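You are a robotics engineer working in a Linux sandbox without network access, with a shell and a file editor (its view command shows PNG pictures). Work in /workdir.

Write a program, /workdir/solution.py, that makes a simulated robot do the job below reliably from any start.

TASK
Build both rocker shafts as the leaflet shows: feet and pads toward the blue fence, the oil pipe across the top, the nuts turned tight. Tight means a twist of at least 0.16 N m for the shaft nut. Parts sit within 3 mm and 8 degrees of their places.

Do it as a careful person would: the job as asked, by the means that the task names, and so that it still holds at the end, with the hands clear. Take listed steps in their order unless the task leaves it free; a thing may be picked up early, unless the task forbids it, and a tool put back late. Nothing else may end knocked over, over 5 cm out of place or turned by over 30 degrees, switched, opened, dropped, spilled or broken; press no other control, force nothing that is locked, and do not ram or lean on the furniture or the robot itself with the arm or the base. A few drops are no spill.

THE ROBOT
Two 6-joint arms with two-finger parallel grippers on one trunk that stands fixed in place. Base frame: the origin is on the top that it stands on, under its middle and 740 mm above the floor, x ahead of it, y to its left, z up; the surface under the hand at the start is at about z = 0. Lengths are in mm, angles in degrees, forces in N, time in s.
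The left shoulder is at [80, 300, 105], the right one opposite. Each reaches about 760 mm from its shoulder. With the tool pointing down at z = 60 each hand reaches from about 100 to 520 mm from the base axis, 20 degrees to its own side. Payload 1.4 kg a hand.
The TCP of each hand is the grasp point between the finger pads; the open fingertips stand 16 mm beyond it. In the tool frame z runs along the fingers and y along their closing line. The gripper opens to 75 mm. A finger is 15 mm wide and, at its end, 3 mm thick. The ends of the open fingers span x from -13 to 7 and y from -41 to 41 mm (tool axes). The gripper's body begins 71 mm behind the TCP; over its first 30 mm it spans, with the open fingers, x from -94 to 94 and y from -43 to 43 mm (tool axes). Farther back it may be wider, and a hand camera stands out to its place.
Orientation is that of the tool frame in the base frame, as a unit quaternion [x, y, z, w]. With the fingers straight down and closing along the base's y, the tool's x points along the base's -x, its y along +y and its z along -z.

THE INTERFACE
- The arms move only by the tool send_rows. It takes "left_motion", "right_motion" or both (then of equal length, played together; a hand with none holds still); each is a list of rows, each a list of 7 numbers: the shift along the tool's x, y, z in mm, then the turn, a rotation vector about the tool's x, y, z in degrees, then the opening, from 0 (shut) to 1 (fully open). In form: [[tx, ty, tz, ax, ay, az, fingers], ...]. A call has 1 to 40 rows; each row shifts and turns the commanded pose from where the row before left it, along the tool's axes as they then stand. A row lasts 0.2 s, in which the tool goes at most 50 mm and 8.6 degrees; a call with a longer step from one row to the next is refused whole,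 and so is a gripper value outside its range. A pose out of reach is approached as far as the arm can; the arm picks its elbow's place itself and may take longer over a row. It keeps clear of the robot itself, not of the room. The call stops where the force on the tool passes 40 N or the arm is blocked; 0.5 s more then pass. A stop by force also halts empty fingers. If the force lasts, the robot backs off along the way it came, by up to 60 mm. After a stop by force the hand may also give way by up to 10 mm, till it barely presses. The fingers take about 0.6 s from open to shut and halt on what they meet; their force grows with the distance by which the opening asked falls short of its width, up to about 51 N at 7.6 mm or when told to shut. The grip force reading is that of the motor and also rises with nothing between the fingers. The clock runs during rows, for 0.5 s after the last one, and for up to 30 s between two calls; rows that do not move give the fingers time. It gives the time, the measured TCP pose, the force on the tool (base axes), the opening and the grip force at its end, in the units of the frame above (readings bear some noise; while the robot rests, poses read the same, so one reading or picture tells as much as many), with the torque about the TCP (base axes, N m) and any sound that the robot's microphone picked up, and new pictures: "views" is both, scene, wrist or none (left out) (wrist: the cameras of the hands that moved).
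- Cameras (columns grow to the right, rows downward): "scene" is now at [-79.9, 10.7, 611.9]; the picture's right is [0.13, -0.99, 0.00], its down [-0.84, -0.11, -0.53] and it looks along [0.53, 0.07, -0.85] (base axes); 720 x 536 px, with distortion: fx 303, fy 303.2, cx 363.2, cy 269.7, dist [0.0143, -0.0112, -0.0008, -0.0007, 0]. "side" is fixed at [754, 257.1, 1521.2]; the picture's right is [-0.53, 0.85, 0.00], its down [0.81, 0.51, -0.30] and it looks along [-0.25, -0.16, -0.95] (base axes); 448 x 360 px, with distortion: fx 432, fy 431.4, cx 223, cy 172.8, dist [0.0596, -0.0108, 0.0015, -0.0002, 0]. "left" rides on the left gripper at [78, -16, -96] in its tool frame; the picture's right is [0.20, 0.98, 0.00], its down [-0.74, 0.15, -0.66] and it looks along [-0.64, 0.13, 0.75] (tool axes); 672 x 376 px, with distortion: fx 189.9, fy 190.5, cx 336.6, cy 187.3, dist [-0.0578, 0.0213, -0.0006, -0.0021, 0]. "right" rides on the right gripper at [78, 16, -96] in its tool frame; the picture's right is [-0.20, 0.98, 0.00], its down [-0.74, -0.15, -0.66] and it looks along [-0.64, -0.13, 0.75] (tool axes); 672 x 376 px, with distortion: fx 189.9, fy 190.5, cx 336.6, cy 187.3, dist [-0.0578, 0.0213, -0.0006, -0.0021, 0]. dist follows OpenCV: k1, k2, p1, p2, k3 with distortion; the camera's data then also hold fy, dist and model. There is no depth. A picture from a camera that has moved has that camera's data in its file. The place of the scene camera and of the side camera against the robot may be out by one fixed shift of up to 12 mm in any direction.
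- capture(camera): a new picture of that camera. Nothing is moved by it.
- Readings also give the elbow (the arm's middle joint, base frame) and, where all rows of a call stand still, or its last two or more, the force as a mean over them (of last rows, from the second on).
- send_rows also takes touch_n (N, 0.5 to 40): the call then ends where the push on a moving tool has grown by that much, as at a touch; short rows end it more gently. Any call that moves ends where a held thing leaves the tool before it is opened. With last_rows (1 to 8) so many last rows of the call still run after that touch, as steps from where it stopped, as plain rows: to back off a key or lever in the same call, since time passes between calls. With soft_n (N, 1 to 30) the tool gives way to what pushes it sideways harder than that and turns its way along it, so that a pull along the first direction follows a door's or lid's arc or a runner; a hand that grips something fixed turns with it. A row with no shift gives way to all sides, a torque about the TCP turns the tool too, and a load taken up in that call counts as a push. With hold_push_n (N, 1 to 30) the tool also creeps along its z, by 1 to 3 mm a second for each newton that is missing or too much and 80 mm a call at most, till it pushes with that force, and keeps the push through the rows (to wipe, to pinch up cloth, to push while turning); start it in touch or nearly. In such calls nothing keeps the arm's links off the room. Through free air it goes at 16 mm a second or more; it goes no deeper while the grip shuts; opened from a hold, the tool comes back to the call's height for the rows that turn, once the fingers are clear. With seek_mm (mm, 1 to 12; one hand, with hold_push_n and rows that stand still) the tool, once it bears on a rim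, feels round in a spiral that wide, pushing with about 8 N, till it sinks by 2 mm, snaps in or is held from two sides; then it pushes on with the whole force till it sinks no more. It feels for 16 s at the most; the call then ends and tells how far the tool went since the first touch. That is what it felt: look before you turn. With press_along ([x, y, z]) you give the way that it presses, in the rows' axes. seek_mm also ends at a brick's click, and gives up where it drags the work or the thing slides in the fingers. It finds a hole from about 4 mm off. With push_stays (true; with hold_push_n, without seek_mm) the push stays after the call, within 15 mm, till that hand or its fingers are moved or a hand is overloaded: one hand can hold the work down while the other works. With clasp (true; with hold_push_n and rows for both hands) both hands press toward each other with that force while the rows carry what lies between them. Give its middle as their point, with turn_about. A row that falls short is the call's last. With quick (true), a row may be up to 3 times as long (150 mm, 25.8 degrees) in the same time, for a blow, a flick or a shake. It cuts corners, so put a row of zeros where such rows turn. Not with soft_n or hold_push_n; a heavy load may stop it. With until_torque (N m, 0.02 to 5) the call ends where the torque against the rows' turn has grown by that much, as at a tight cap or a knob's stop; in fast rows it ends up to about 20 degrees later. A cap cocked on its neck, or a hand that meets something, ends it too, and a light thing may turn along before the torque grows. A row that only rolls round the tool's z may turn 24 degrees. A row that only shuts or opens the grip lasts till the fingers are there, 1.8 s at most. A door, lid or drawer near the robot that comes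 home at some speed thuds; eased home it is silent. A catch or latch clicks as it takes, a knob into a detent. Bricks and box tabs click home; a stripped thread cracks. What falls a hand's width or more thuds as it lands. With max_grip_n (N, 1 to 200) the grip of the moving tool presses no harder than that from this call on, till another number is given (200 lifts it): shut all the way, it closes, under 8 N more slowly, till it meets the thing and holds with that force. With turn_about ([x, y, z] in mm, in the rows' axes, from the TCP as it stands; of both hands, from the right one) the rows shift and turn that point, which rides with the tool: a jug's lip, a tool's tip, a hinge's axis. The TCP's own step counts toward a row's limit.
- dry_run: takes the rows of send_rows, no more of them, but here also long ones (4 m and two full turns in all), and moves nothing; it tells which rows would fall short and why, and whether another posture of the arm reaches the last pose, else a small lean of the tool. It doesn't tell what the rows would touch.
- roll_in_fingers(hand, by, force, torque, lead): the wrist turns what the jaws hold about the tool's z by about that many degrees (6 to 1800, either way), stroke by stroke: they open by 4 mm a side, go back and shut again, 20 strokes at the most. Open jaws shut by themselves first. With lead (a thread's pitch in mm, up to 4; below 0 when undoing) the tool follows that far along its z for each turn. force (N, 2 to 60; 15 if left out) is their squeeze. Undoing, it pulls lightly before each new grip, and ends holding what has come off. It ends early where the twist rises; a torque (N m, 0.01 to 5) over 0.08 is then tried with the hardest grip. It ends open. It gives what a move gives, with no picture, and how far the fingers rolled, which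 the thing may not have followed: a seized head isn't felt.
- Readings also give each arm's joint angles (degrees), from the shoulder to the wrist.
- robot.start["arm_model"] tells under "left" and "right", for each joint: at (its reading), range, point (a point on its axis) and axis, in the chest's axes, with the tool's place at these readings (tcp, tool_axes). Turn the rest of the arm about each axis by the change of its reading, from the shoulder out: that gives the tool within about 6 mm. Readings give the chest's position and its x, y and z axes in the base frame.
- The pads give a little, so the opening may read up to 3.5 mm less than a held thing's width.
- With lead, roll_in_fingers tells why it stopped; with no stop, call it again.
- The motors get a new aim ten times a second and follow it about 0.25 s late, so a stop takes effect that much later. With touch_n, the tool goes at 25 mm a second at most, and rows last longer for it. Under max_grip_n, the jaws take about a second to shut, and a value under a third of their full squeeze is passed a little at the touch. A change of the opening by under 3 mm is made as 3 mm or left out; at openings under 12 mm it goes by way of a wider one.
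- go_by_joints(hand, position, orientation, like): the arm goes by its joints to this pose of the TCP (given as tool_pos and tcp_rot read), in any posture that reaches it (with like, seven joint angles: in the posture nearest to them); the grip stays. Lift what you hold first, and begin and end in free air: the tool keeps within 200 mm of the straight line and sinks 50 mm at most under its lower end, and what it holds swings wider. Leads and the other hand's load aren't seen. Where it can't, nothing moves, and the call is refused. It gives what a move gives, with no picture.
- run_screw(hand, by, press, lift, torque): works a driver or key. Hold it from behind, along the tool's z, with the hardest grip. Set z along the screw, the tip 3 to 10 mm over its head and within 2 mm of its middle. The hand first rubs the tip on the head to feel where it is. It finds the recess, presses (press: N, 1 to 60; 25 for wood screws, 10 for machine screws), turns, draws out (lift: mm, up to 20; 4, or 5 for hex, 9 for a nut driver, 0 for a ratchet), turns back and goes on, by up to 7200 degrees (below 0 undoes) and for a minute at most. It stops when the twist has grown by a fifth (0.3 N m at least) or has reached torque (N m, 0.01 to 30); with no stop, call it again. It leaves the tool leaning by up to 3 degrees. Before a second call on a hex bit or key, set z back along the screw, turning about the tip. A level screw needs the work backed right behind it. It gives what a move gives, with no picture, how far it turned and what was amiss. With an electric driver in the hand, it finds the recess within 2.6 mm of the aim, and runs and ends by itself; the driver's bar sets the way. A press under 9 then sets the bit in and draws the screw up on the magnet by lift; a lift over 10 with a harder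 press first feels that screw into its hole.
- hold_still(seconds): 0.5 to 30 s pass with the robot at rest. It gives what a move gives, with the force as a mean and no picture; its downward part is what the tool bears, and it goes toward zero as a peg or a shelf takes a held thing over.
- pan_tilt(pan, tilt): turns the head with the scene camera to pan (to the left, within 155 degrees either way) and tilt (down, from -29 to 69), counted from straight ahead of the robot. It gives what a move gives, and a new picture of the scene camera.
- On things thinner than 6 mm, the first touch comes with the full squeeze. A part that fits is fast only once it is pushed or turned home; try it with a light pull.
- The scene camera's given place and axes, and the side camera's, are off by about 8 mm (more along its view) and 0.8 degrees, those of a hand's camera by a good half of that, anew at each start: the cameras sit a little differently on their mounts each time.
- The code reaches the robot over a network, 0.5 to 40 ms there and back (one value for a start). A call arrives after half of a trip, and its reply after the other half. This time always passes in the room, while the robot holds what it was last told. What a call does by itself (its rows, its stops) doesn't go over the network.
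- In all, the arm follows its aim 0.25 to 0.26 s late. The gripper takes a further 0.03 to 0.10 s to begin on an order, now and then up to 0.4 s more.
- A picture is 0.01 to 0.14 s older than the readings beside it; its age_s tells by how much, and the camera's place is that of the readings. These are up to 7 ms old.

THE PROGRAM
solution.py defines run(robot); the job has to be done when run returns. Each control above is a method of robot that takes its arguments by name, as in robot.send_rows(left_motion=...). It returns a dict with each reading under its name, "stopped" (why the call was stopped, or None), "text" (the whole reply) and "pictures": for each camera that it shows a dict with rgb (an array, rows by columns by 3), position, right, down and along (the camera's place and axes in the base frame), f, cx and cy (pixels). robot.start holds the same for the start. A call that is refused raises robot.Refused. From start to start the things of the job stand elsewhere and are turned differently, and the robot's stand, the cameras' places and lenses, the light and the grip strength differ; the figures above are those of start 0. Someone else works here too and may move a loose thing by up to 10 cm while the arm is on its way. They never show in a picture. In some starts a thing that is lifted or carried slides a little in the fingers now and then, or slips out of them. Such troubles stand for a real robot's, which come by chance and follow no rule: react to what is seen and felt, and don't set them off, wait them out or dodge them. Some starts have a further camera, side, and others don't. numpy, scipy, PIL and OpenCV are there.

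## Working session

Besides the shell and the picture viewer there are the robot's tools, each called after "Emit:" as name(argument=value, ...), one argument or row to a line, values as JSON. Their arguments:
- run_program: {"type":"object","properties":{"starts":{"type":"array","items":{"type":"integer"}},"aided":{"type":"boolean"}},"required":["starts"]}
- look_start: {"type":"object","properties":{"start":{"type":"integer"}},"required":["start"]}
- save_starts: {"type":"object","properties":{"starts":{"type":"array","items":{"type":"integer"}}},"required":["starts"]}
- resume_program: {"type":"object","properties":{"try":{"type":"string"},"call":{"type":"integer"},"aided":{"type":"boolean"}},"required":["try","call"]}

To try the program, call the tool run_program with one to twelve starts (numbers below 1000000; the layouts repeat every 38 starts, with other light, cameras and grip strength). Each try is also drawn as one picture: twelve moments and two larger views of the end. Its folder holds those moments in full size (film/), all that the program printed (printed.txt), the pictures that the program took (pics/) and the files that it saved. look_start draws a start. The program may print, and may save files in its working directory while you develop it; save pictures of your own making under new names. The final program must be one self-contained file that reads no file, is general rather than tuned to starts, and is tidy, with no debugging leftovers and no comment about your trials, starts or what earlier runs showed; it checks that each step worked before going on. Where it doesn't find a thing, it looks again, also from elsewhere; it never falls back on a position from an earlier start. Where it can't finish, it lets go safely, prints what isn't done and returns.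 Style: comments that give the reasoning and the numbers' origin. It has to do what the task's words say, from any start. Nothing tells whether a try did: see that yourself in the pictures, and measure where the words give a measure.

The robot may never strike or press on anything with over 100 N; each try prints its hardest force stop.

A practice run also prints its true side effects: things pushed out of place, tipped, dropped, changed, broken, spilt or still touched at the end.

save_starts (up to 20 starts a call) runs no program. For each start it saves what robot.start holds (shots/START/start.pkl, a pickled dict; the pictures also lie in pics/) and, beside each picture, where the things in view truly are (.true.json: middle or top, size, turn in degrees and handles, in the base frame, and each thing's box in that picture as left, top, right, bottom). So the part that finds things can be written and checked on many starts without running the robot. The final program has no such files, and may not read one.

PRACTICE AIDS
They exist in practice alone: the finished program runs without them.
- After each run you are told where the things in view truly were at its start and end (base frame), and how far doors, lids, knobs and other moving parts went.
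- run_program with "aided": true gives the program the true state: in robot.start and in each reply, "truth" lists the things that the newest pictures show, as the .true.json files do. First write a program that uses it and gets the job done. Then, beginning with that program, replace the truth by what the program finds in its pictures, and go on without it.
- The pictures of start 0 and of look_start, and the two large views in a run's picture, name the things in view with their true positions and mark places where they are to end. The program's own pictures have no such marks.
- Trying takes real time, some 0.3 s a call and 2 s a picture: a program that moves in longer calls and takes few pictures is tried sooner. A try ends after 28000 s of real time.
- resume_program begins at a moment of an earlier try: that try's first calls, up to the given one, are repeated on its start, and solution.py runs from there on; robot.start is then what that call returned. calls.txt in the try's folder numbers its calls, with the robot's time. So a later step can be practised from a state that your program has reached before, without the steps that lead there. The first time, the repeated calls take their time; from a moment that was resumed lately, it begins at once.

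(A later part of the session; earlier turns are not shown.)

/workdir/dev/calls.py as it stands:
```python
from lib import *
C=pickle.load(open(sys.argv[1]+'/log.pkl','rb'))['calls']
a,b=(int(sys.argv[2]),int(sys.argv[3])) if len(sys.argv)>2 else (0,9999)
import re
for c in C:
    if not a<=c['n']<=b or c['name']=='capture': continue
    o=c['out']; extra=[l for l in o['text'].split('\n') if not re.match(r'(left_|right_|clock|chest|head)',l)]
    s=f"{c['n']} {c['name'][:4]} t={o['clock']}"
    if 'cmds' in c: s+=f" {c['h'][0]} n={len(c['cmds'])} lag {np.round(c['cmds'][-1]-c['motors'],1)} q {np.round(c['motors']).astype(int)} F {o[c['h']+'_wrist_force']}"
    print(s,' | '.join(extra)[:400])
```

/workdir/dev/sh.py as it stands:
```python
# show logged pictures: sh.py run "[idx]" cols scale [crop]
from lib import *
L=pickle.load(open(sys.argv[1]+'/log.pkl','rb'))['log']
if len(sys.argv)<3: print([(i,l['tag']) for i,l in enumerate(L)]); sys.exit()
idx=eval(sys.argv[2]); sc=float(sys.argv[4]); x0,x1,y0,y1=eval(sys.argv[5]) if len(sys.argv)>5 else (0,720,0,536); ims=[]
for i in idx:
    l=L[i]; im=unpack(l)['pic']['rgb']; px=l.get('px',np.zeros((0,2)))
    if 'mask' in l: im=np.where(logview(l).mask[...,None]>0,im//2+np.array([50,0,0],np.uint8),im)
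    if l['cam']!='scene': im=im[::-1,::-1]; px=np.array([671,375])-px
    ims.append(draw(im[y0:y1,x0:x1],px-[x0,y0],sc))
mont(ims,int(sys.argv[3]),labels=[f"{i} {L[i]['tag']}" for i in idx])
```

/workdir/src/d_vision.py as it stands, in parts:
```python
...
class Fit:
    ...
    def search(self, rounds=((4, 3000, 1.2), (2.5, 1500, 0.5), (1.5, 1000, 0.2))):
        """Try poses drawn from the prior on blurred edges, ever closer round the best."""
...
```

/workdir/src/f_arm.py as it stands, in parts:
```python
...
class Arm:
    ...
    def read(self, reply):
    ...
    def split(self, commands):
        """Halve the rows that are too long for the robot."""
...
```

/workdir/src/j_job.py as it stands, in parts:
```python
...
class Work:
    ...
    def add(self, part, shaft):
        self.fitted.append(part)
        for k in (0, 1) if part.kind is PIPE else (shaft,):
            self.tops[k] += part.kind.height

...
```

View /workdir/v/m.png

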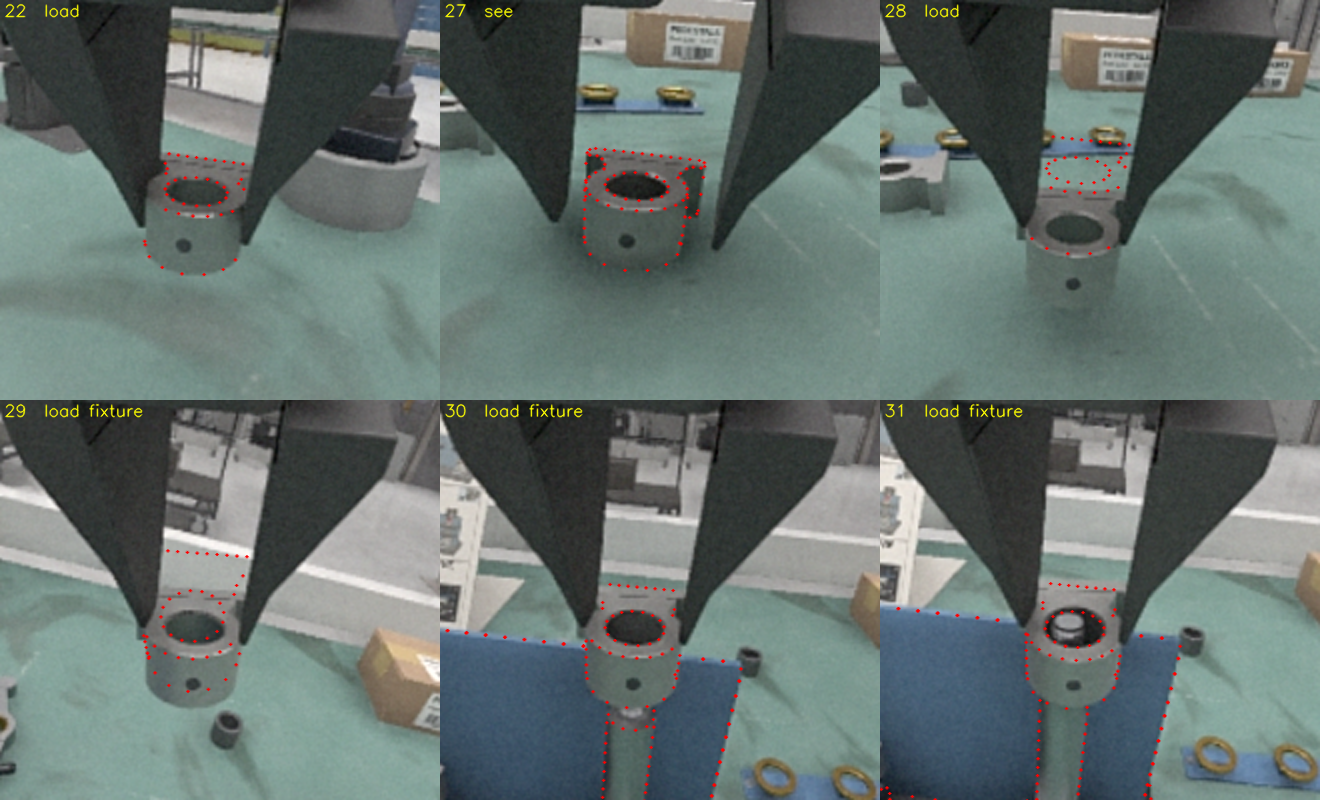

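```bash
cd /workdir/dev; export OMP_NUM_THREADS=1; for s in 133 128 115; do echo == $s; grep -n -B4 "fell short" ../runs/030_start$s/notes.txt | head -16 | cut -c1-260; python calls.py ../runs/030_start$s | grep -i "reach\|short" | head -4 | cut -c1-500; done; echo; grep -v "found\|fixture\|lookout" ../runs/030_start133/notes.txt | sed -n '/SNAP.* 5 clock/,$p' | grep -v "load\|down\|entry" | cut -c1-230 | head -120
```

```text
== 133
216- 295 p75  SNAP 295 7 clock [633.5]
217- 295 p75  plan sleeve [-1]
218- 295 p75    shift 16.41 right [101.6 -10.3] lean 0.00 tool [ 0.6 -0.1 -0.8] at [ 5.6 -1.9 20.1] skew [-4.1  2.4  4.6] gap 64.00 to [478.9  -6.7   0. ] lean 0.00
219- 300 p76    see sleeve [-0.7 -0.9 -0.1  0.1 -0.  -0.   2.7 19.9 -0. ] 0.66 colour 0.00
220: 302 p76  TROUBLE the right arm fell short
301 send t=656.0 right hand out of reach, approached as far as the arm can: row 5 (row 5: the arm would meet the robot's body; short by 11.0 mm and 1.0 degrees) | right joints allow a turn about the tool's z of: [0.0, -140.0]
== 128
252- 317 p86    found inl(141,-137)1.32 ped(356,-161)1.11
253- 317 p86    found inl(143,-136)1.26 was(169,96)0.85
254- 317 p86  plan inlet rocker [24]
255- 317 p86    chosen 23.50 left [ 142.8 -137.2] pitch 30 heading 155.00 to [363.7 322. ] -90.21 drop 0.00
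256: 319 p86  TROUBLE the left arm fell short
318 send t=661.2 left hand out of reach, approached as far as the arm can: row 17 (row 17: the arm would meet the other arm; short by 14.0 mm and 3.0 degrees) | left joints allow a turn about the tool's z of: [130.0, -110.0]
== 115
563- 908 p190   found nut(116,336)0.94
564- 908 p190 plan nut [None]
565- 908 p190   shift 15.88 right [116.6 336.5] lean 0.00 DRAG [-0.4 -0.8 -0.5] [-5.7 -9.6 27.8] [52. 30.  0.]
566- 914 p191   see nut [-0.   0.1 -0.1  0.  -0.  -0.   0.6  3.2 -3.1] 0.68 colour 0.00
567: 918 p191 TROUBLE the right arm fell short
--
593- 949 p202   found
594- 949 p202 plan nut [None]
595- 949 p202   shift 7.98 right [117.2 336.1] lean 0.00 DRAG [-0.4 -0.8 -0.5] [-5.8 -9.3 27.8] [52. 30.  0.]
596- 955 p203   see nut [-0.   0.1 -0.1  0.  -0.   0.   0.5  3.8 -3.1] 0.68 colour 0.00
597: 958 p203 TROUBLE the right arm fell short
--
611- 981 p210   shift 6.43 right [116.6 336. ] lean 0.00 DRAG [-0.5 -0.7 -0.5] [-13.9  11.7  29. ] [52. 30.  0.]
612- 987 p211   see nut [-0.   0.  -0.1  0.  -0.  -0.   0.1  2.8 -2.8] 0.68 colour 0.00
613- 993 p212   see nut [ 0.6  0.4  0.2 -0.   0.   0.  -0.8 -0.4  0.5] 0.57 colour False
614- 996 p212   grasp off [-1.7 -1.1 -0.5 -0.  -0.5  0. ]
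917 send t=1941.9 right hand out of reach, approached as far as the arm can: row 1 (row 1: the arm would meet the robot's body; short by 4.0 mm and 2.0 degrees) | right joints allow a turn about the tool's z of: [120.0, 0.0]
957 send t=2062.5 right hand out of reach, approached as far as the arm can: row 1 (row 1: the arm would meet the robot's body; short by 3.0 mm and 1.0 degrees) | right joints allow a turn about the tool's z of: [110.0, 0.0]
997 send t=2172.4 right hand out of reach, approached as far as the arm can: row 3 (row 3: the arm would meet the robot's body; short by 5.0 mm and 0.0 degrees) | right joints allow a turn about the tool's z of: [150.0, 0.0]
1029 send t=2274.6 right hand out of reach, approached as far as the arm can: row 1 (row 1: the arm would meet the robot's body; short by 4.0 mm and 1.0 degrees) | right joints allow a turn about the tool's z of: [210.0, 0.0]

 237 p63  SNAP 237 5 clock [536.2]
 237 p63  plan exhaust rocker [23, None]
 237 p63    chosen 22.50 left [592.  526.9] pitch 40 heading 155.00 to [398.4 160.4] -135.12 drop 4.10
 240 p64    see exhaust rocker [ 0.3 -0.   0.4  0.   0.1 -0.  -0.7 -3.4  1.7] 0.79 colour 0.00
 243 p65    see exhaust rocker [ 0.4 -0.2  0.3  0.  -0.  -0.   0.2  0.9  1.2] 0.74 colour False
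 244 p65    grasp off [ 0.4 -0.4  0.2  0.2 -0.1 -0.3]
 245 p65    gap 33.00
 268 p69    seated exhaust rocker 66.00 [-0.   0.2  0.  -8. ] 0.68 70 colour 0.00
 268 p69  SNAP 268 6 clock [587.2]
 268 p69  plan sleeve [None, 26]
 268 p69    chosen 26.00 left [144.9 -71.7] pitch 25 heading -0.00 to [490.5 252.1] -30.12 drop 0.00
 271 p70    see sleeve [-0.6 -0.1 -0.7  0.  -0.  -0.   4.3 16.4  0. ] 0.72 colour 0.00
 274 p71    see sleeve [ 0.4  0.   0.  -0.  -0.   0.  -0.1 -1.4  0. ] 0.77 colour False
 277 p71    grasp off [-0.9  0.4 -1.2  0.3  0.  -0. ]
 278 p71    gap 26.80
 295 p75    seated sleeve 82.00 [ 0.3  0.1  0.  -0. ] 0.58 29 colour 0.00
 295 p75  SNAP 295 7 clock [633.5]
 295 p75  plan sleeve [-1]
 295 p75    shift 16.41 right [101.6 -10.3] lean 0.00 tool [ 0.6 -0.1 -0.8] at [ 5.6 -1.9 20.1] skew [-4.1  2.4  4.6] gap 64.00 to [478.9  -6.7   0. ] lean 0.00
 300 p76    see sleeve [-0.7 -0.9 -0.1  0.1 -0.  -0.   2.7 19.9 -0. ] 0.66 colour 0.00
 302 p76  TROUBLE the right arm fell short
 320 p81  plan sleeve [4]
 325 p83  examine sleeve [101.6 -10.5   0. ] 27.40 at [102.5   9.7   0. ] lean 0.00 yaw 15.02 [6.2 0.  0. ]
 325 p83  plan sleeve [20]
 325 p83    chosen 19.70 left [102.5   9.7] pitch 40 heading -0.00 to [398.4 160.4] -75.12 drop 0.00
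 328 p84    see sleeve [-0.4 -0.  -0.4 -0.  -0.1  0.   1.3 -1.5  0. ] 0.74 colour 0.00
 330 p85    see sleeve [ 0.1 -0.2 -0.4 -0.  -0.1  0.  -0.9 -0.8  0. ] 0.70 colour False
 331 p85    grasp off [-1.1  0.2 -1.1 -0.1 -0.2 -0.1]
 332 p85    gap 26.80
 351 p89    seated sleeve 82.00 [-0.5 -0.  -0.2 -0. ] 0.68 29 colour 0.00
 351 p89  SNAP 351 8 clock [791.3]
 351 p89  plan inlet rocker [None]
 351 p89    shift 17.72 left [546.4 390.2] lean 0.00 tool [-0.2 -0.  -1. ] at [-2.1  1.  19.5] skew [-0.7  0.2 -1.4] gap 54.00 to [199.5  42.6   0. ] lean 0.00
 354 p90    see inlet rocker [ 0.1 -0.   0.4  0.   0.  -0.   0.9 -0.4  0.2] 0.75 colour 0.00
 356 p91    see inlet rocker [ 0.  -0.1  0.3 -0.  -0.1  0.  -0.1  0.5  0.2] 0.70 colour False
 359 p91    grasp off [ 0.  -0.9  1.7  0.1  0.4  0.2]
 360 p91    gap 33.00
 371 p93  examine inlet rocker [194.   37.8   0. ] 71.80 at [198.7  44.5   0. ] lean 0.00 yaw 49.48 [7.7 0.  0. ]
 371 p93  plan inlet rocker [24]
 371 p93    chosen 23.50 left [198.7  44.5] pitch 30 heading 155.00 to [490.5 252.1] -135.12 drop 0.00
 374 p94    see inlet rocker [-0.  -0.  -0.1 -0.  -0.   0.  -0.3 -0.4 -0.3] 0.73 colour 0.00
 376 p95    see inlet rocker [-0.1 -0.1 -0.2 -0.  -0.   0.   0.2 -0.2  0.2] 0.70 colour False
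 377 p95    grasp off [-0.8 -0.4 -1.5 -0.   0.1 -0. ]
 378 p95    gap 33.00
 398 p99    seated inlet rocker 106.00 [ 0.3 -0.5 -0.4  0.5] 0.75 57 colour 0.00
 398 p99  SNAP 398 9 clock [885.6]
 398 p99  plan exhaust rocker [None]
 398 p99    shift 23.61 left [787.8 336.7] lean 0.00 DRAG [-0.4 -0.8 -0.5] [-13.9 -11.4  29.2] [-60.   0.   0.]
 401 p100   see exhaust rocker [ -0.   -0.1   0.3  -0.1   0.   -0.  -17.1  -3.9  -0.8] 0.82 colour 0.00
 404 p101   see exhaust rocker [ 0.5 -0.1  0.3 -0.   0.   0.  -1.   1.9  0.3] 0.71 colour False
 407 p101   grasp off [-0.1 -1.4  0.8  0.6 -0.2 -0.1]
 408 p101   dragged [-58.1   1.3   4.9] [ 7.5  0.8 -1.5]
 415 p103 examine exhaust rocker [721.7 339.3   0. ] 68.60 at [768.8 333.9  -0. ] lean 0.00 yaw -88.47 [8.3 0.  0. ]
 415 p103 plan exhaust rocker [None]
 415 p103   shift 23.61 left [768.8 333.9] lean 0.00 DRAG [-0.4  0.7 -0.6] [-12.4  -9.2  31.3] [-60.   0.   0.]
 418 p104   see exhaust rocker [ 0.5 -0.8  0.6  0.1  0.1  0.   0.2  0.5 -3.2] 0.80 colour 0.00
 421 p105   see exhaust rocker [ 0.2  0.3 -0.1 -0.   0.   0.  -0.4 -1.4 -0.6] 0.73 colour False
 422 p105   grasp off [ 0.1  1.5 -0.  -0.4  0.1 -0.2]
 423 p105   dragged [-57.2  -1.4   5.6] [ 7.8 -0.3 -1.1]
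 430 p107 examine exhaust rocker [720.7 337.5   0. ] 68.92 at [761.8 330.4   0. ] lean 0.00 yaw -76.65 [8.3 0.  0. ]
 430 p107 plan exhaust rocker [None]
 430 p107   shift 23.61 left [761.8 330.4] lean 0.00 DRAG [-0.1 -0.7 -0.7] [-17.1  -8.8  30.9] [-60.   0.   0.]
 433 p108   see exhaust rocker [-0.  -0.1  0.  -0.   0.   0.  -4.8 -0.8  1.6] 0.79 colour 0.00
 437 p109   see exhaust rocker [ 0.3  0.1  0.  -0.   0.   0.   0.1  1.3  0.6] 0.75 colour False
 440 p109   grasp off [-0.8 -1.7 -1.2  0.2  0.1 -0. ]
 441 p109   dragged [-58.4   0.4   2.9] [ 7.5 -0.4 -1.2]
 447 p111 examine exhaust rocker [707.8 335.4   0. ] 67.28 at [760.3 331.4  -0. ] lean 0.00 yaw -73.36 [8.2 0.  0. ]
 447 p111 plan exhaust rocker [None]
 447 p111   shift 23.61 left [760.3 331.4] lean 0.00 DRAG [-0.1 -0.7 -0.7] [-17.6  -8.5  30.9] [-60.   0.   0.]
 450 p112   see exhaust rocker [ 0.1  0.3  0.3 -0.1 -0.   0.  -1.1 -0.1 -0.3] 0.79 colour 0.00
 453 p113   see exhaust rocker [ 0.1 -0.3  0.2 -0.   0.  -0.  -1.4  0.1 -0.1] 0.74 colour False
 455 p113   grasp off [ 0.1 -0.8 -0.1  0.2 -0.1 -0.2]
 456 p113   dragged [-57.8   0.8   4.2] [ 8.2 -0.7 -1.6]
 462 p115 examine exhaust rocker [708.6 335.8   0. ] 64.53 at [757.7 330.5  -0. ] lean 0.00 yaw -75.62 [8.1 0.  0. ]
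 462 p115 plan exhaust rocker [None]
 462 p115   shift 23.61 left [757.7 330.5] lean 0.00 DRAG [-0.1 -0.7 -0.7] [-17.2  -8.7  30.9] [-60.   0.   0.]
 465 p116   see exhaust rocker [ 0.1  0.3  0.2 -0.1 -0.   0.   2.   1.5  1.8] 0.78 colour 0.00
 468 p117   see exhaust rocker [-0.  -0.4  0.1 -0.  -0.   0.  -1.6 -0.3 -0.1] 0.76 colour False
 471 p117   grasp off [-0.1 -1.1  0.7  0.7  0.1 -0.2]
 472 p117   dragged [-58.8  -0.8   4.4] [ 7.8  0.1 -0.5]
 478 p119 examine exhaust rocker [708.9 336.2   0. ] 64.45 at [759.6 331.6  -0. ] lean 0.00 yaw -73.83 [8.2 0.  0. ]
 478 p119 plan exhaust rocker [None]
 478 p119   shift 23.61 left [759.6 331.6] lean 0.00 DRAG [-0.1 -0.7 -0.7] [-17.5  -8.5  30.9] [-60.   0.   0.]
 481 p120   see exhaust rocker [-0.  -0.1 -0.1 -0.   0.   0.  -1.5  0.3 -0.5] 0.81 colour 0.00
 484 p121   see exhaust rocker [ 0.   0.1  0.  -0.   0.   0.   0.2  0.  -0.1] 0.75 colour False
 484 p121   grasp off [ 0.   0.2 -0.1 -0.3  0.3 -0.1]
 485 p121   dragged [-57.5   0.3   4.5] [ 8.5  0.9 -0.6]
 491 p123 examine exhaust rocker [709.1 336.3   0. ] 66.30 at [758.5 331.2   0. ] lean 0.00 yaw -76.05 [8.1 0.  0. ]
 491 p123 plan exhaust rocker [None]
 491 p123   shift 23.61 left [758.5 331.2] lean 0.00 DRAG [-0.1 -0.7 -0.7] [-17.1  -8.7  30.9] [-60.   0.   0.]
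 494 p124   see exhaust rocker [ 0.1  0.3  0.2 -0.1  0.   0.   1.3  2.2  2.6] 0.79 colour 0.00
 497 p125   see exhaust rocker [-0.  -0.2  0.1 -0.  -0.   0.  -1.  -0.2  0. ] 0.75 colour False
 497 p125   grasp off [-0.  -0.7  0.8  0.1  0.3 -0.2]
 498 p125   dragged [-57.4  -0.1   4.3] [ 8.8  0.  -2. ]
 504 p127 examine exhaust rocker [709.6 337.5   0. ] 66.15 at [761.1 333.7  -0. ] lean 0.00 yaw -73.70 [8.2 0.  0. ]
 504 p127 plan exhaust rocker [None]
 504 p127   shift 23.61 left [761.1 333.7] lean 0.00 DRAG [-0.1 -0.7 -0.7] [-17.5  -8.5  30.9] [-60.   0.   0.]
 507 p128   see exhaust rocker [ 0.1  0.2  0.2 -0.1  0.   0.  -0.2  0.4  0.4] 0.78 colour 0.00
 510 p129   see exhaust rocker [-0.  -0.4  0.1 -0.   0.  -0.  -1.8 -0.2 -0.1] 0.75 colour False
 512 p129   grasp off [-0.5 -0.3 -0.7  0.1  0.2 -0. ]
 513 p129   dragged [-58.9  -0.2   3.7] [ 8.2 -0.5 -0.6]
 519 p131 examine exhaust rocker [709.7 338.3   0. ] 67.35 at [761.4 334.   -0. ] lean 0.00 yaw -74.97 [8.1 0.  0. ]
 519 p131 TROUBLE the exhaust rocker can't be got into a good grip
 536 p136 plan exhaust rocker [None]
 536 p136   shift 23.61 left [761.4 334. ] lean 0.00 DRAG [-0.1 -0.7 -0.7] [-17.3  -8.6  30.9] [-60.   0.   0.]
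 540 p137   see exhaust rocker [ 0.  -0.1 -0.1 -0.   0.   0.  -2.   2.   0.3] 0.81 colour 0.00
 543 p138   see exhaust rocker [-0.3 -0.  -0.1 -0.  -0.   0.   0.4 -1.3 -0.2] 0.77 colour False
 544 p138   grasp off [-0.2  1.  -0.2 -0.1  0.1  0.1]
 545 p138   dragged [-57.2  -0.9   4.9] [ 7.7  0.5 -1. ]
 551 p140 examine exhaust rocker [710.7 339.1   0. ] 65.00 at [765.3 334.9  -0. ] lean 0.00 yaw -72.37 [8.1 0.  0. ]
 551 p140 plan exhaust rocker [None]
 551 p140   shift 23.61 left [765.3 334.9] lean 0.00 DRAG [-0.1 -0.7 -0.7] [-17.7  -8.4  30.9] [-60.   0.   0.]
 554 p141   see exhaust rocker [ 0.   0.2  0.2 -0.1  0.   0.  -2.5 -0.3 -1.3] 0.80 colour 0.00
 557 p142   see exhaust rocker [-0.1 -0.3  0.  -0.   0.  -0.  -1.1 -0.3 -0.3] 0.78 colour False
 557 p142   grasp off [-0.5 -0.6  0.5 -0.2 -0.1  0. ]
 558 p142   dragged [-57.8  -0.4   4.2] [9.1 0.2 0.3]
 564 p144 examine exhaust rocker [712.5 338.6   0. ] 66.86 at [763.1 334.8  -0. ] lean 0.00 yaw -75.82 [8.1 0.  0. ]
 564 p144 plan exhaust rocker [None]
 564 p144   shift 23.61 left [763.1 334.8] lean 0.00 DRAG [-0.1 -0.7 -0.7] [-17.2  -8.7  30.9] [-60.   0.   0.]
 567 p145   see exhaust rocker [ 0.1  0.3  0.3 -0.1  0.   0.   0.2 -0.1  1.8] 0.79 colour 0.00
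```

```bash
cd /workdir/dev; export OMP_NUM_THREADS=1; python calls.py ../runs/030_start133 399 412 | cut -c1-200;  python sh.py ../runs/030_start133 "[100,101,104,105,108,109]" 3 2 "(230,450,100,300)"; grep -v "found\|fixture\|lookout" ../runs/030_start133/notes.txt | tail -n 22 | cut -c1-200; python calls.py ../runs/030_start133 930 953 | cut -c1-200
```

```text
399 send t=890.9 l n=17 lag [ 0.3  1.2  0.6 -1.1  0.7 -0.6] q [ 10  41  84 -11  -3 -65] F [0.2, 0.5, 2.1] left joints allow a turn about the tool's z of: [180.0, -50.0]
400 send t=892.2 l n=2 lag [ 0.3  1.2  0.6 -0.7  0.8 -0.7] q [ 10  41  84 -11  -3 -65] F [1.6, -0.6, 2.6] left joints allow a turn about the tool's z of: [180.0, -50.0]
402 send t=895.5 l n=13 lag [-0.4  1.6 -1.4  1.1 -0.6 -0.6] q [  6  53  73 -12  -6 -67] F [-9.7, -0.2, 0.7] left joints allow a turn about the tool's z of: [180.0, -50.0]
403 send t=896.7 l n=3 lag [-0.3  1.5 -1.3  1.4  0.5 -0.3] q [  6  54  72 -11  -5 -67] F [-9.2, -0.8, 0.3] left joints allow a turn about the tool's z of: [180.0, -50.0]
405 send t=898.0 l n=3 lag [-0.3 -1.9  1.3  0.9 -0.8 -0.2] q [  6  54  72 -11  -6 -67] F [9.2, 1.0, -1.0] left joints allow a turn about the tool's z of: [180.0, -50.0]
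406 send t=899.2 l n=3 lag [-0.2 -1.5  1.6 -0.4 -1.  -0.2] q [  6  54  72 -12  -6 -67] F [8.6, 0.9, 0.4] left joints allow a turn about the tool's z of: [180.0, -50.0]
407 send t=900.3 l n=3 lag [-0.2 -1.1  0.9  1.4 -1.1 -0.1] q [  6  54  73 -12  -6 -67] F [3.8, 0.9, 0.1] left joints allow a turn about the tool's z of: [180.0, -50.0]
408 send t=904.9 l n=20 lag [ 0.3 -1.7  1.3 -1.   0.6  0.6] q [  7  44  96 -26  -5 -66] F [7.5, 0.8, -1.5] left joints allow a turn about the tool's z of: [180.0, -50.0]
409 go_b t=905.6 
410 send t=909.2 l n=15 lag [ 2.6 -5.1  1.9  4.   7.3  3.5] q [ 10  32 109 -29  -8 -67] F [26.4, -8.4, -12.6] left joints allow a turn about the tool's z of: [180.0, -50.0]
411 send t=913.5 l n=16 lag [-0.2  1.3 -0.8  0.8  0.7  0.6] q [ 9 50 50 28  5  5] F [-9.0, -2.3, -2.2] left joints allow a turn about the tool's z of: [110.0, -120.0]
412 send t=914.8 l n=2 lag [-0.1  1.4 -0.9  0.8  0.7  0.6] q [ 9 50 50 28  5  5] F [-9.3, -1.7, -2.1] left joints allow a turn about the tool's z of: [110.0, -120.0]
 890 p235   see exhaust rocker [ 0.  -0.   0.  -0.  -0.   0.  -1.7  1.1 -0.8] 0.76 colour 0.00
 893 p236   see exhaust rocker [-0.2 -0.2  0.2 -0.  -0.   0.  -1.7 -1.  -0.8] 0.79 colour False
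 895 p236   grasp off [-0.3 -0.2 -0.6  0.1 -0.6  0. ]
 896 p236   dragged [-57.1  -0.1   3.6] [ 6.6  0.4 -0.9]
 902 p238 examine exhaust rocker [702.2 350.5   0. ] 67.77 at [754.9 347.2   0. ] lean 0.00 yaw -64.28 [8.3 0.  0. ]
 902 p238 plan exhaust rocker [None]
 902 p238   shift 23.61 left [754.9 347.2] lean 0.00 DRAG [-0.1 -0.7 -0.7] [-18.8  -7.7  30.9] [-60.   0.   0.]
 905 p239   see exhaust rocker [ 0.   0.1  0.1 -0.   0.   0.  -2.6 -0.  -0.7] 0.76 colour 0.00
 908 p240   see exhaust rocker [-0.1 -0.3  0.1 -0.  -0.   0.  -1.4 -0.7  0.1] 0.79 colour False
 912 p240   grasp off [-0.9 -0.6 -0.8  0.1 -0.3 -0.1]
 913 p240   dragged [-58.8  -0.1   3. ] [ 7.9  0.1 -1.2]
 919 p242 examine exhaust rocker [701.1 350.5   0. ] 66.53 at [752.4 348.4  -0. ] lean 0.00 yaw -62.89 [8.3 0.  0. ]
 919 p242 TROUBLE the exhaust rocker can't be got into a good grip
 936 p247 plan exhaust rocker [None]
 936 p247   shift -7.00 left [752.4 348.4] lean 0.00 tool [ 0.6 -0.3 -0.7] at [-5.9 -5.7 22.4] skew [17.4 -6.3 28.3] gap 46.00 to [371.6 313.9   0. ] lean 0.00
 940 p248   see exhaust rocker [-0.4  0.2  0.4 -0.  -0.  -0.  -1.4  0.2 -0.3] 0.73 colour 0.00
 941 p248 TROUBLE the fingers met something beside the exhaust rocker
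 943 p248 TROUBLE the left arm can't reach there
 945 p248 TROUBLE the left arm can't reach there
 947 p248 TROUBLE the left arm can't reach there
 949 p248 TROUBLE the left arm can't reach there
 951 p248 TROUBLE the left arm can't reach there
930 go_b t=2288.2 
931 send t=2293.6 l n=24 lag [ 0.1 -0.6  0.8  0.4  0.7 -0.7] q [100 -10 100  85   0   1] F [-0.2, 1.6, 3.1] left joints allow a turn about the tool's z of: [100.0, -100.0]
932 go_b t=2294.4 
933 send t=2299.7 r n=24 lag [ 0.1 -0.5  0.7  0.4 -0.5  0.5] q [-101   -9  100   85    1   -1] F [-0.1, -2.4, 1.6] right joints allow a turn about the tool's z of: [110.0, -100.0]
934 pan_ t=2301.4 
935 pan_ t=2303.1 
936 pan_ t=2305.0 
937 go_b t=2320.6 
938 send t=2326.4 l n=26 lag [ 0.   1.4 -0.9 -0.6  0.7 -0.5] q [  15   62   43   38   33 -115] F [-8.5, -1.9, -0.7] left joints allow a turn about the tool's z of: [20.0, 0.0]
939 send t=2327.5 l n=2 lag [ 0.1  1.4 -1.  -0.6  0.8 -0.5] q [  15   62   43   38   33 -115] F [-7.7, -1.8, 0.0] left joints allow a turn about the tool's z of: [20.0, 0.0]
941 send t=2330.5 l n=11 lag [-0.5  2.4 -0.9  0.5  0.7  0.6] q [  16   71   32   38   33 -114] F [-11.7, -2.6, 2.6] left joints allow a turn about the tool's z of: [0.0, 0.0]
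942 go_b t=2331.3 
943 send t=2332.2 l n=2 lag [-0.1 -0.4  1.3 -0.7 -0.  -0. ] q [  16   72   31   39   33 -114] F [1.0, 0.2, 0.6] left joints allow a turn about the tool's z of: [10.0, 0.0]
944 go_b t=2333.0 
945 send t=2333.9 l n=2 lag [-0.1  0.3 -0.6  0.3 -0.   0. ] q [  16   71   32   38   33 -114] F [0.0, 0.3, -0.5] left joints allow a turn about the tool's z of: [10.0, 0.0]
946 go_b t=2334.7 
947 send t=2335.6 l n=2 lag [-0.   0.2 -0.4  0.3  0.1 -0. ] q [  16   71   32   38   33 -114] F [-1.6, -0.6, -0.6] left joints allow a turn about the tool's z of: [10.0, 0.0]
948 go_b t=2336.4 
949 send t=2337.3 l n=2 lag [-0.  -0.2  0.3 -0.2 -0.  -0. ] q [  16   71   32   38   33 -114] F [-2.6, -1.0, 0.0] left joints allow a turn about the tool's z of: [10.0, 0.0]
950 go_b t=2338.1 
951 send t=2339.0 l n=2 lag [ 0.  -0.1  0.2 -0.1  0.   0. ] q [  16   71   32   38   33 -114] F [-2.2, 0.1, -0.6] left joints allow a turn about the tool's z of: [10.0, 0.0]
952 go_b t=2339.8 
953 send t=2340.7 l n=2 lag [ 0.  0. -0.  0.  0.  0.] q [  16   71   32   38   33 -114] F [-2.6, -0.3, -1.1] left joints allow a turn about the tool's z of: [10.0, 0.0]
```

View /workdir/v/m.png

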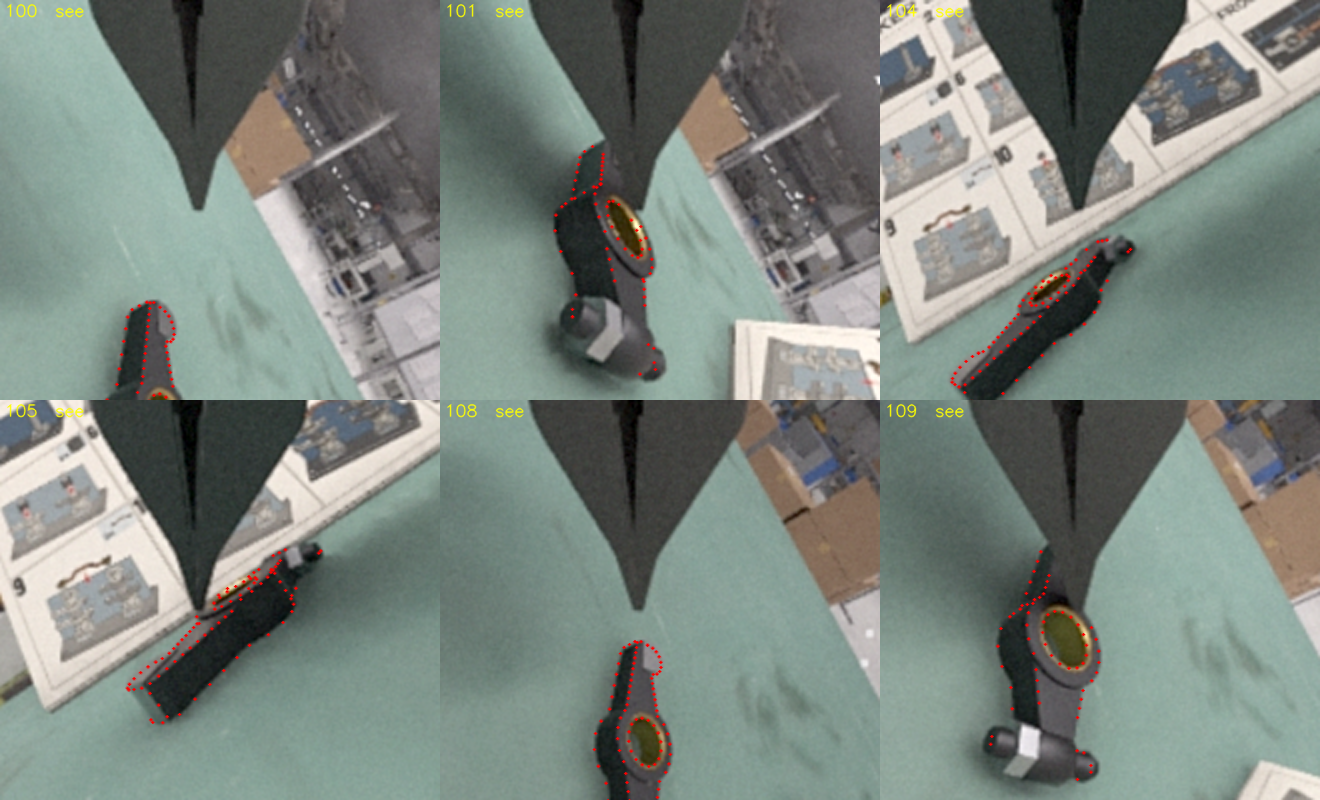

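```bash
cd /workdir/dev; export OMP_NUM_THREADS=1; grep -n "seated.*rocker\|push\|TROUBLE\|SNAP.* 1[5-7] " ../runs/030_start128/notes.txt | cut -c1-200; for s in 131 119 143 115; do echo; grep "seated.*rocker\|push" ../runs/030_start$s/notes.txt | cut -c1-130; done
```

```text
186: 225 p64    seated inlet rocker 66.00 [ 0.4 -0.4  0.3 -7.5] 0.69 59 colour 0.00
203: 253 p70    seated exhaust rocker 66.00 [ 0.3 -0.3 -0.   0.3] 0.66 72 colour 0.00
256: 319 p86  TROUBLE the left arm fell short
274: 351 p95  TROUBLE the inlet rocker isn't where it was
317: 424 p112   seated inlet rocker 106.00 [-0.2 -0.6 -0.3 -0.8] 0.75 66 colour 0.00
334: 455 p118   seated exhaust rocker 106.00 [0.2 0.  0.  1. ] 0.66 71 colour 0.00
448: 632 p156 SNAP 632 15 clock [1318.3]
451: 634 p157   seated inlet rocker 66.00 [-0.1  0.2  0.6 -7.2] 0.68 61 colour 0.39
452: 634 p157 TROUBLE the fingers can't get at the shaft
455: 639 p158   seated exhaust rocker 66.00 [ 0.5 -0.3 -0.1  0.5] 0.62 65 colour 0.00
458: 641 p159   seated inlet rocker 106.00 [-0.4  0.   0.1 -0.3] 0.69 61 colour 0.00
461: 643 p160   seated exhaust rocker 106.00 [ 0.4 -0.4  0.4  0.9] 0.66 59 colour 0.00
462: 643 p160 SNAP 643 15 clock [1344.8]
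516: 782 p173 SNAP 782 16 clock [1652.3]
572: 924 p186 SNAP 924 17 clock [1955.4]
575: 927 p187   seated inlet rocker 66.00 [-0.4  0.3 -0.3 -7.1] 0.62 61 colour 0.53
576: 927 p187 TROUBLE the fingers can't get at the shaft
579: 932 p188   seated exhaust rocker 66.00 [ 0.1  0.2  0.3 -0. ] 0.48 40 colour 0.00
582: 934 p189   seated exhaust rocker 66.00 [ 0.5 -0.4 -0.3 -0.5] 0.63 68 colour 0.00
585: 936 p190   seated inlet rocker 106.00 [ 0.2 -0.9 -0.4 -0.6] 0.70 58 colour 0.00
588: 938 p191   seated exhaust rocker 106.00 [-0.2 -0.2  0.4  0.7] 0.69 60 colour 0.00

 276 p73    seated inlet rocker 66.00 [ -0.7  -0.1  -0.  -10.5] 0.73 73 colour 0.00
 309 p79    seated exhaust rocker 66.00 [-0.4 -0.5 -0.5 -7.9] 0.70 70 colour 0.00
 437 p114   seated inlet rocker 106.00 [ 0.5 -0.4 -0.3 -0.1] 0.72 66 colour 0.00
 473 p120   seated exhaust rocker 106.00 [-0.2  0.4  0.5 -0.9] 0.75 69 colour 0.00
 659 p159   seated inlet rocker 66.00 [  0.2  -0.6  -1.6 -11.2] 0.49 36 colour 0.40
 661 p160   seated inlet rocker 66.00 [  0.2  -0.5   0.1 -11.4] 0.72 57 colour 0.53
 667 p161   push 55.00 [ 6.4 -3.   2.6  0.3  1.6 -0.9] [-6.5  3.3 -2.1]
 671 p162   seated inlet rocker 66.00 [ 0.2  0.1  0.9 -2.2] 0.66 65 colour 0.23
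 673 p163   seated exhaust rocker 66.00 [ 0.   0.   0.3 -7.3] 0.57 66 colour 0.00
 679 p164   push 45.00 [ 3.3 -0.5 -0.4 -0.1  0.9 -0.2] [-9.3  6.9 -0.4]
 683 p165   seated exhaust rocker 66.00 [ 0.   0.2 -0.1 -5.4] 0.57 51 colour 0.00
 689 p166   push 45.00 [ 2.9  0.8 -0.5 -0.3  0.9 -0.2] [-9.1  7.3  0.5]
 693 p167   seated exhaust rocker 66.00 [ 0.  -0.1 -0.5 -3.4] 0.66 64 colour 0.00
 695 p168   seated inlet rocker 106.00 [0.3 0.4 1.4 8.2] 0.65 66 colour 0.00
 705 p169   push 55.00 [ 7.  -2.5  2.6  0.6  1.6 -1. ] [-5.1  2.1 -2.8]
 709 p170   seated inlet rocker 106.00 [0.4 0.1 0.4 1.9] 0.72 54 colour 0.00
 711 p171   seated exhaust rocker 106.00 [0.1 0.3 1.  4.1] 0.64 63 colour 0.00
 717 p172   push 40.00 [ 4.2  0.2  3.5 -0.   1.3 -0.4] [-4.3  5.8 -3.1]
 721 p173   seated exhaust rocker 106.00 [-0.1  0.3  0.2 -1.1] 0.62 60 colour 0.00
1046 p205   seated inlet rocker 66.00 [ 0.2  0.1  0.5 -2.8] 0.58 52 colour 0.46
1048 p206   seated exhaust rocker 66.00 [-0.   0.1 -0.2 -3.5] 0.60 66 colour 0.00
1050 p207   seated inlet rocker 106.00 [-1.3  0.5  1.   1. ] 0.79 54 colour 0.00
1052 p208   seated exhaust rocker 106.00 [-1.5  0.8  1.  -1. ] 0.69 58 colour 0.00

 230 p61    seated inlet rocker 66.00 [ 0.3 -0.2 -0.2  5.6] 0.76 64 colour 0.00
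 268 p67    seated exhaust rocker 66.00 [ -0.1  -0.3   0.1 -11.2] 0.66 66 colour 0.00
 466 p108   seated inlet rocker 106.00 [-0.1 -0.9 -0.4  0.2] 0.75 67 colour 0.01
 514 p118   seated exhaust rocker 106.00 [-0.1 -0.5 -0.2  0.9] 0.67 69 colour 0.00
 681 p153   seated inlet rocker 66.00 [-0.3 -0.2  0.1  6.1] 0.65 54 colour 0.41
 687 p154   push 45.00 [ 3.8  0.2 -1.4  0.1  1.   0.2] [-12.8   3.4   0.9]
 691 p155   seated inlet rocker 66.00 [-0.5 -0.1  0.9  2.4] 0.62 63 colour 0.35
 693 p156   seated exhaust rocker 66.00 [  0.1  -0.    0.3 -11.6] 0.65 68 colour 0.00
 699 p157   push 55.00 [6.1 0.  2.9 0.3 1.7 1.5] [-4.3  2.2 -1.1]
 703 p158   seated exhaust rocker 66.00 [-0.4  0.2 -0.1 -4.9] 0.60 65 colour 0.00
 709 p159   push 55.00 [ 5.6 -0.6  1.4  0.6  1.4  1. ] [-6.1  2.8 -0.3]
 713 p160   seated exhaust rocker 66.00 [-0.4 -0.1 -0.8 -4.2] 0.58 63 colour 0.00
 719 p161   push 55.00 [ 4.7 -0.7  0.9  0.7  1.4  1. ] [-5.8  2.7 -1.1]
 723 p162   seated exhaust rocker 66.00 [-0.8  0.  -0.6 -3.3] 0.61 65 colour 0.00
 725 p163   seated inlet rocker 106.00 [ 0.4 -0.3 -0.  -0.6] 0.69 60 colour 0.00
 727 p164   seated exhaust rocker 106.00 [-0.  -0.6 -0.3  8.1] 0.67 55 colour 0.00
 735 p165   push 55.00 [ 5.2 -0.2  1.7  0.4  1.3  1.4] [-6.1  2.6 -2.4]
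 739 p166   seated exhaust rocker 106.00 [-0.1  0.4  0.9 -2.7] 0.65 62 colour 0.00
1070 p201   seated inlet rocker 66.00 [-0.  -0.7 -0.6  2.8] 0.67 63 colour 0.44
1072 p202   seated exhaust rocker 66.00 [-0.  -0.2 -0.3 -3.2] 0.56 68 colour 0.00
1074 p203   seated inlet rocker 106.00 [ 0.4 -0.5  0.1 -0.5] 0.75 59 colour 0.00
1076 p204   seated exhaust rocker 106.00 [-0.2  1.3  1.8 -3. ] 0.72 54 colour 0.00

 278 p80    seated inlet rocker 66.00 [ 0.  -0.3  0.4 -7.8] 0.71 66 colour 0.00
 333 p90    seated exhaust rocker 66.00 [-0.7 -0.7  0.3  2.2] 0.66 66 colour 0.00
 445 p114   seated inlet rocker 106.00 [ 0.1 -0.3  0.4  0.2] 0.69 63 colour 0.00
 497 p124   seated exhaust rocker 106.00 [-0.2  0.   0.  -0.8] 0.61 72 colour 0.00
 703 p171   seated inlet rocker 66.00 [-0.1 -0.4 -0.8 -7.3] 0.50 63 colour 0.50
 709 p172   push 45.00 [ 6.1 -1.  -1.1  0.5  1.  -0.4] [-13.6   0.   -0.2]
 713 p173   seated inlet rocker 66.00 [-0.1  0.   0.8 -5.8] 0.56 64 colour 0.14
 719 p174   push 45.00 [ 4.9 -0.8 -1.9  0.4  1.3 -0.3] [-15.1   0.2   0.7]
 723 p175   seated inlet rocker 66.00 [-0.   0.   0.8 -5. ] 0.67 55 colour 0.09
 729 p176   push 45.00 [ 4.9 -1.6 -1.5  0.6  1.2 -0.3] [-15.3   1.3  -0.5]
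 733 p177   seated inlet rocker 66.00 [-0.2 -0.2  0.5 -4.9] 0.59 66 colour 0.50
 735 p178   seated exhaust rocker 66.00 [-0.4  0.3 -0.4  1.8] 0.52 68 colour 0.00
 737 p179   seated inlet rocker 106.00 [ 0.2 -0.1  0.7  3.1] 0.66 55 colour 0.00
 739 p180   seated exhaust rocker 106.00 [-0.5 -0.1  0.7 -0.7] 0.56 63 colour 0.00
1034 p208   seated inlet rocker 66.00 [-0.2  0.4  0.7 -4.3] 0.62 59 colour 0.04
1042 p209   push 45.00 [ 3.3 -0.9 -2.8  0.7  0.8 -0.2] [-14.8  -0.1   1.4]
1046 p210   seated inlet rocker 66.00 [-0.2  0.2  0.9 -3.8] 0.64 60 colour 0.09
1048 p211   seated exhaust rocker 66.00 [-0.2  0.4  1.2  2.4] 0.57 58 colour 0.00
1050 p212   seated inlet rocker 106.00 [ 0.1 -0.3  0.8  3.5] 0.62 63 colour 0.00
1052 p213   seated exhaust rocker 106.00 [-0.8 -0.1  0.8 -0.2] 0.63 57 colour 0.00

 248 p65    seated inlet rocker 66.00 [-1.1  0.4  0.5  2.8] 0.72 75 colour 0.00
 302 p75    seated exhaust rocker 66.00 [-0.5 -0.3  0.1 -5.7] 0.70 55 colour 0.00
 420 p98    seated inlet rocker 106.00 [-0.6 -0.8  0.2 -0.4] 0.67 69 colour 0.02
 464 p108   seated exhaust rocker 106.00 [-0.4 -0.5 -0.3  0.7] 0.54 70 colour 0.00
 674 p153   seated inlet rocker 66.00 [-0.6 -0.3 -0.1  2.7] 0.49 64 colour 0.32
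 676 p154   seated inlet rocker 66.00 [-0.2 -0.3 -0.3  3. ] 0.61 60 colour 0.56
 678 p155   seated exhaust rocker 66.00 [-0.5  0.  -0.3 -6.9] 0.53 66 colour 0.00
 688 p156   push 55.00 [ 3.3 -1.5 -0.7  0.5  0.6  1.2] [-5.7  4.6 -1.4]
 692 p157   seated exhaust rocker 66.00 [-0.3  0.3  0.  -5. ] 0.52 65 colour 0.00
 698 p158   push 55.00 [ 3.8 -1.4 -0.5  0.7  1.2  0.9] [-4.7  4.   0.1]
 702 p159   seated exhaust rocker 66.00 [-0.4  0.5 -0.1 -5.1] 0.53 67 colour 0.00
 708 p160   push 55.00 [ 3.9 -1.6 -0.3  0.7  1.4  0.8] [-5.2  3.7 -0.7]
 712 p161   seated exhaust rocker 66.00 [-0.3  0.2  0.1 -5.3] 0.54 65 colour 0.00
 714 p162   seated inlet rocker 106.00 [-0.6 -0.8 -0.3 -0.4] 0.69 60 colour 0.00
 716 p163   seated exhaust rocker 106.00 [-0.7 -0.1  0.9  1.9] 0.59 63 colour 0.00
```

```bash
cd /workdir/dev; export OMP_NUM_THREADS=1; for d in ../runs/030_start{128,131,119,143,115,133} ../runs/026_start{76,80,81,94,99}; do python - $d <<'E'
import sys,re
L=open(sys.argv[1]+'/notes.txt').read().split('\n'); ch=None; dn=None; seen=set()
for l in L:
    if 'chosen' in l: ch=l; dn=[]
    if 'down' in l and dn is not None: dn.append(l)
    m=re.search(r'seated (inlet|exhaust) rocker (66|106)\.00 (\[.*?\])',l)
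    if m and m.group(1,2) not in seen and m.group(2)=='66':
        seen.add(m.group(1,2)); print(sys.argv[1][-7:],m.group(1)[:2],m.group(3).split()[-1],'|',re.sub(r'.*chosen [\d.]+ (\w+).*(pitch \d+ heading [-\d.]+).*(drop.*)',r'\1 \2 \3',ch),'|',len(dn),dn[-1][12:])
E
done
```

```text
tart128 in -7.5] | left pitch 40 heading 155.00 drop 4.10 | 2 down 70.10 [ 0.5 -1.6 74.1  0.1  0.   0.2] [-2.  -1.1  7.6]
tart128 ex 0.3] | left pitch 20 heading 12.50 drop 48.10 | 1 down 114.10 [  0.1   0.1 113.   -0.3   0.2  -0.1] [ 5.6 -1.9  0.4]
tart131 in -10.5] | left pitch 40 heading 155.00 drop 4.10 | 2 down 70.10 [-0.8 -0.7 79.2  0.5  0.4  1.1] [-4.   1.1 10.3]
tart131 ex -7.9] | left pitch 40 heading 155.00 drop 4.10 | 2 down 70.10 [-1.5  0.1 78.2  0.5  0.3  0.5] [-4.2 -1.   9.6]
tart119 in 5.6] | left pitch 40 heading 25.00 drop 4.10 | 2 down 70.10 [ 0.7 -1.2 79.6  1.1 -0.1 -0.9] [-3.3  1.   8.8]
tart119 ex -11.2] | right pitch 40 heading 155.00 drop 4.10 | 2 down 70.10 [-0.   0.3 78.5  1.3 -0.6  1. ] [-1.1 -0.2  7.5]
tart143 in -7.8] | right pitch 40 heading 155.00 drop 4.10 | 2 down 70.10 [-0.5 -0.8 78.8  0.4  0.5  0.6] [-3.7 -2.9 10.5]
tart143 ex 2.2] | right pitch 40 heading 25.00 drop 4.10 | 2 down 70.10 [ 1.2  0.6 82.   0.8 -0.8 -0.1] [-2.8  1.4 10.9]
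tart115 in 2.8] | left pitch 40 heading 25.00 drop 4.10 | 2 down 70.10 [ 0.7 -0.1 76.8  0.9 -0.  -1. ] [-2.1  1.2  7.9]
tart115 ex -5.7] | right pitch 40 heading 155.00 drop 4.10 | 2 down 70.10 [-0.3  0.5 82.4  1.4  0.1  1. ] [-3.2 -3.3 10.3]
tart133 in -7.9] | left pitch 40 heading 155.00 drop 4.10 | 3 down 70.10 [-1.7  0.6 74.6  0.7  0.5  1.1] [-0.9  0.8  6.5]
tart133 ex ] | left pitch 40 heading 155.00 drop 4.10 | 3 down 70.10 [-2.7  1.6 74.   0.9  0.7  0.8] [0.5 0.1 5.7]
start76 in 4.8] | left pitch 35 heading 25.00 drop 24.10 | 2 down 90.10 [-0.3 -0.3 88.8 -0.2  0.3 -0.2] [-1.1 -1.7  2. ]
start76 ex -0.9] | left pitch 30 heading 12.50 drop 48.10 | 1 down 114.10 [  1.    0.2 113.    0.2   0.1  -0.1] [ 6.4 -4.8  1.1]
start80 in 4.9] | left pitch 35 heading 25.00 drop 24.10 | 2 down 90.10 [ 1.  -1.1 90.9 -0.3 -0.4 -0.9] [0.7 0.  5.4]
start80 ex 8.1] | left pitch 40 heading 25.00 drop 4.10 | 2 down 70.10 [ 1.1  0.2 79.   0.9 -0.1 -1.3] [-3.9  0.5  9.1]
start81 in -2.2] | left pitch 30 heading -0.00 drop 28.10 | 2 down 90.10 [ 3.   0.4 93.  -0.  -0.8  0.1] [ 1.5 -0.2  2.7]
start81 ex -8.3] | right pitch 40 heading 155.00 drop 4.10 | 3 down 70.10 [-4.3  3.3 79.8  1.2  1.   0.4] [-0.9  0.6  8.3]
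start94 in -4.7] | right pitch 40 heading 155.00 drop 4.10 | 2 down 70.10 [ 0.7 -0.8 79.8  0.3  0.1  0.2] [-2.1 -0.7  8.7]
start94 ex -0.2] | left pitch 30 heading 12.50 drop 48.10 | 1 down 114.10 [  0.8  -0.4 111.6  -0.1  -0.   -0.2] [ 7.  -4.7 -0.3]
start99 in 1.9] | left pitch 40 heading 25.00 drop 4.10 | 2 down 70.10 [ 1.2  0.2 78.9  1.1 -0.1 -0.4] [-0.3  1.5  8.8]
start99 ex -8.1] | right pitch 40 heading 155.00 drop 4.10 | 2 down 70.10 [-0.8  0.1 78.4  0.7  0.6  1.3] [-3.7 -0.9 10.1]
```

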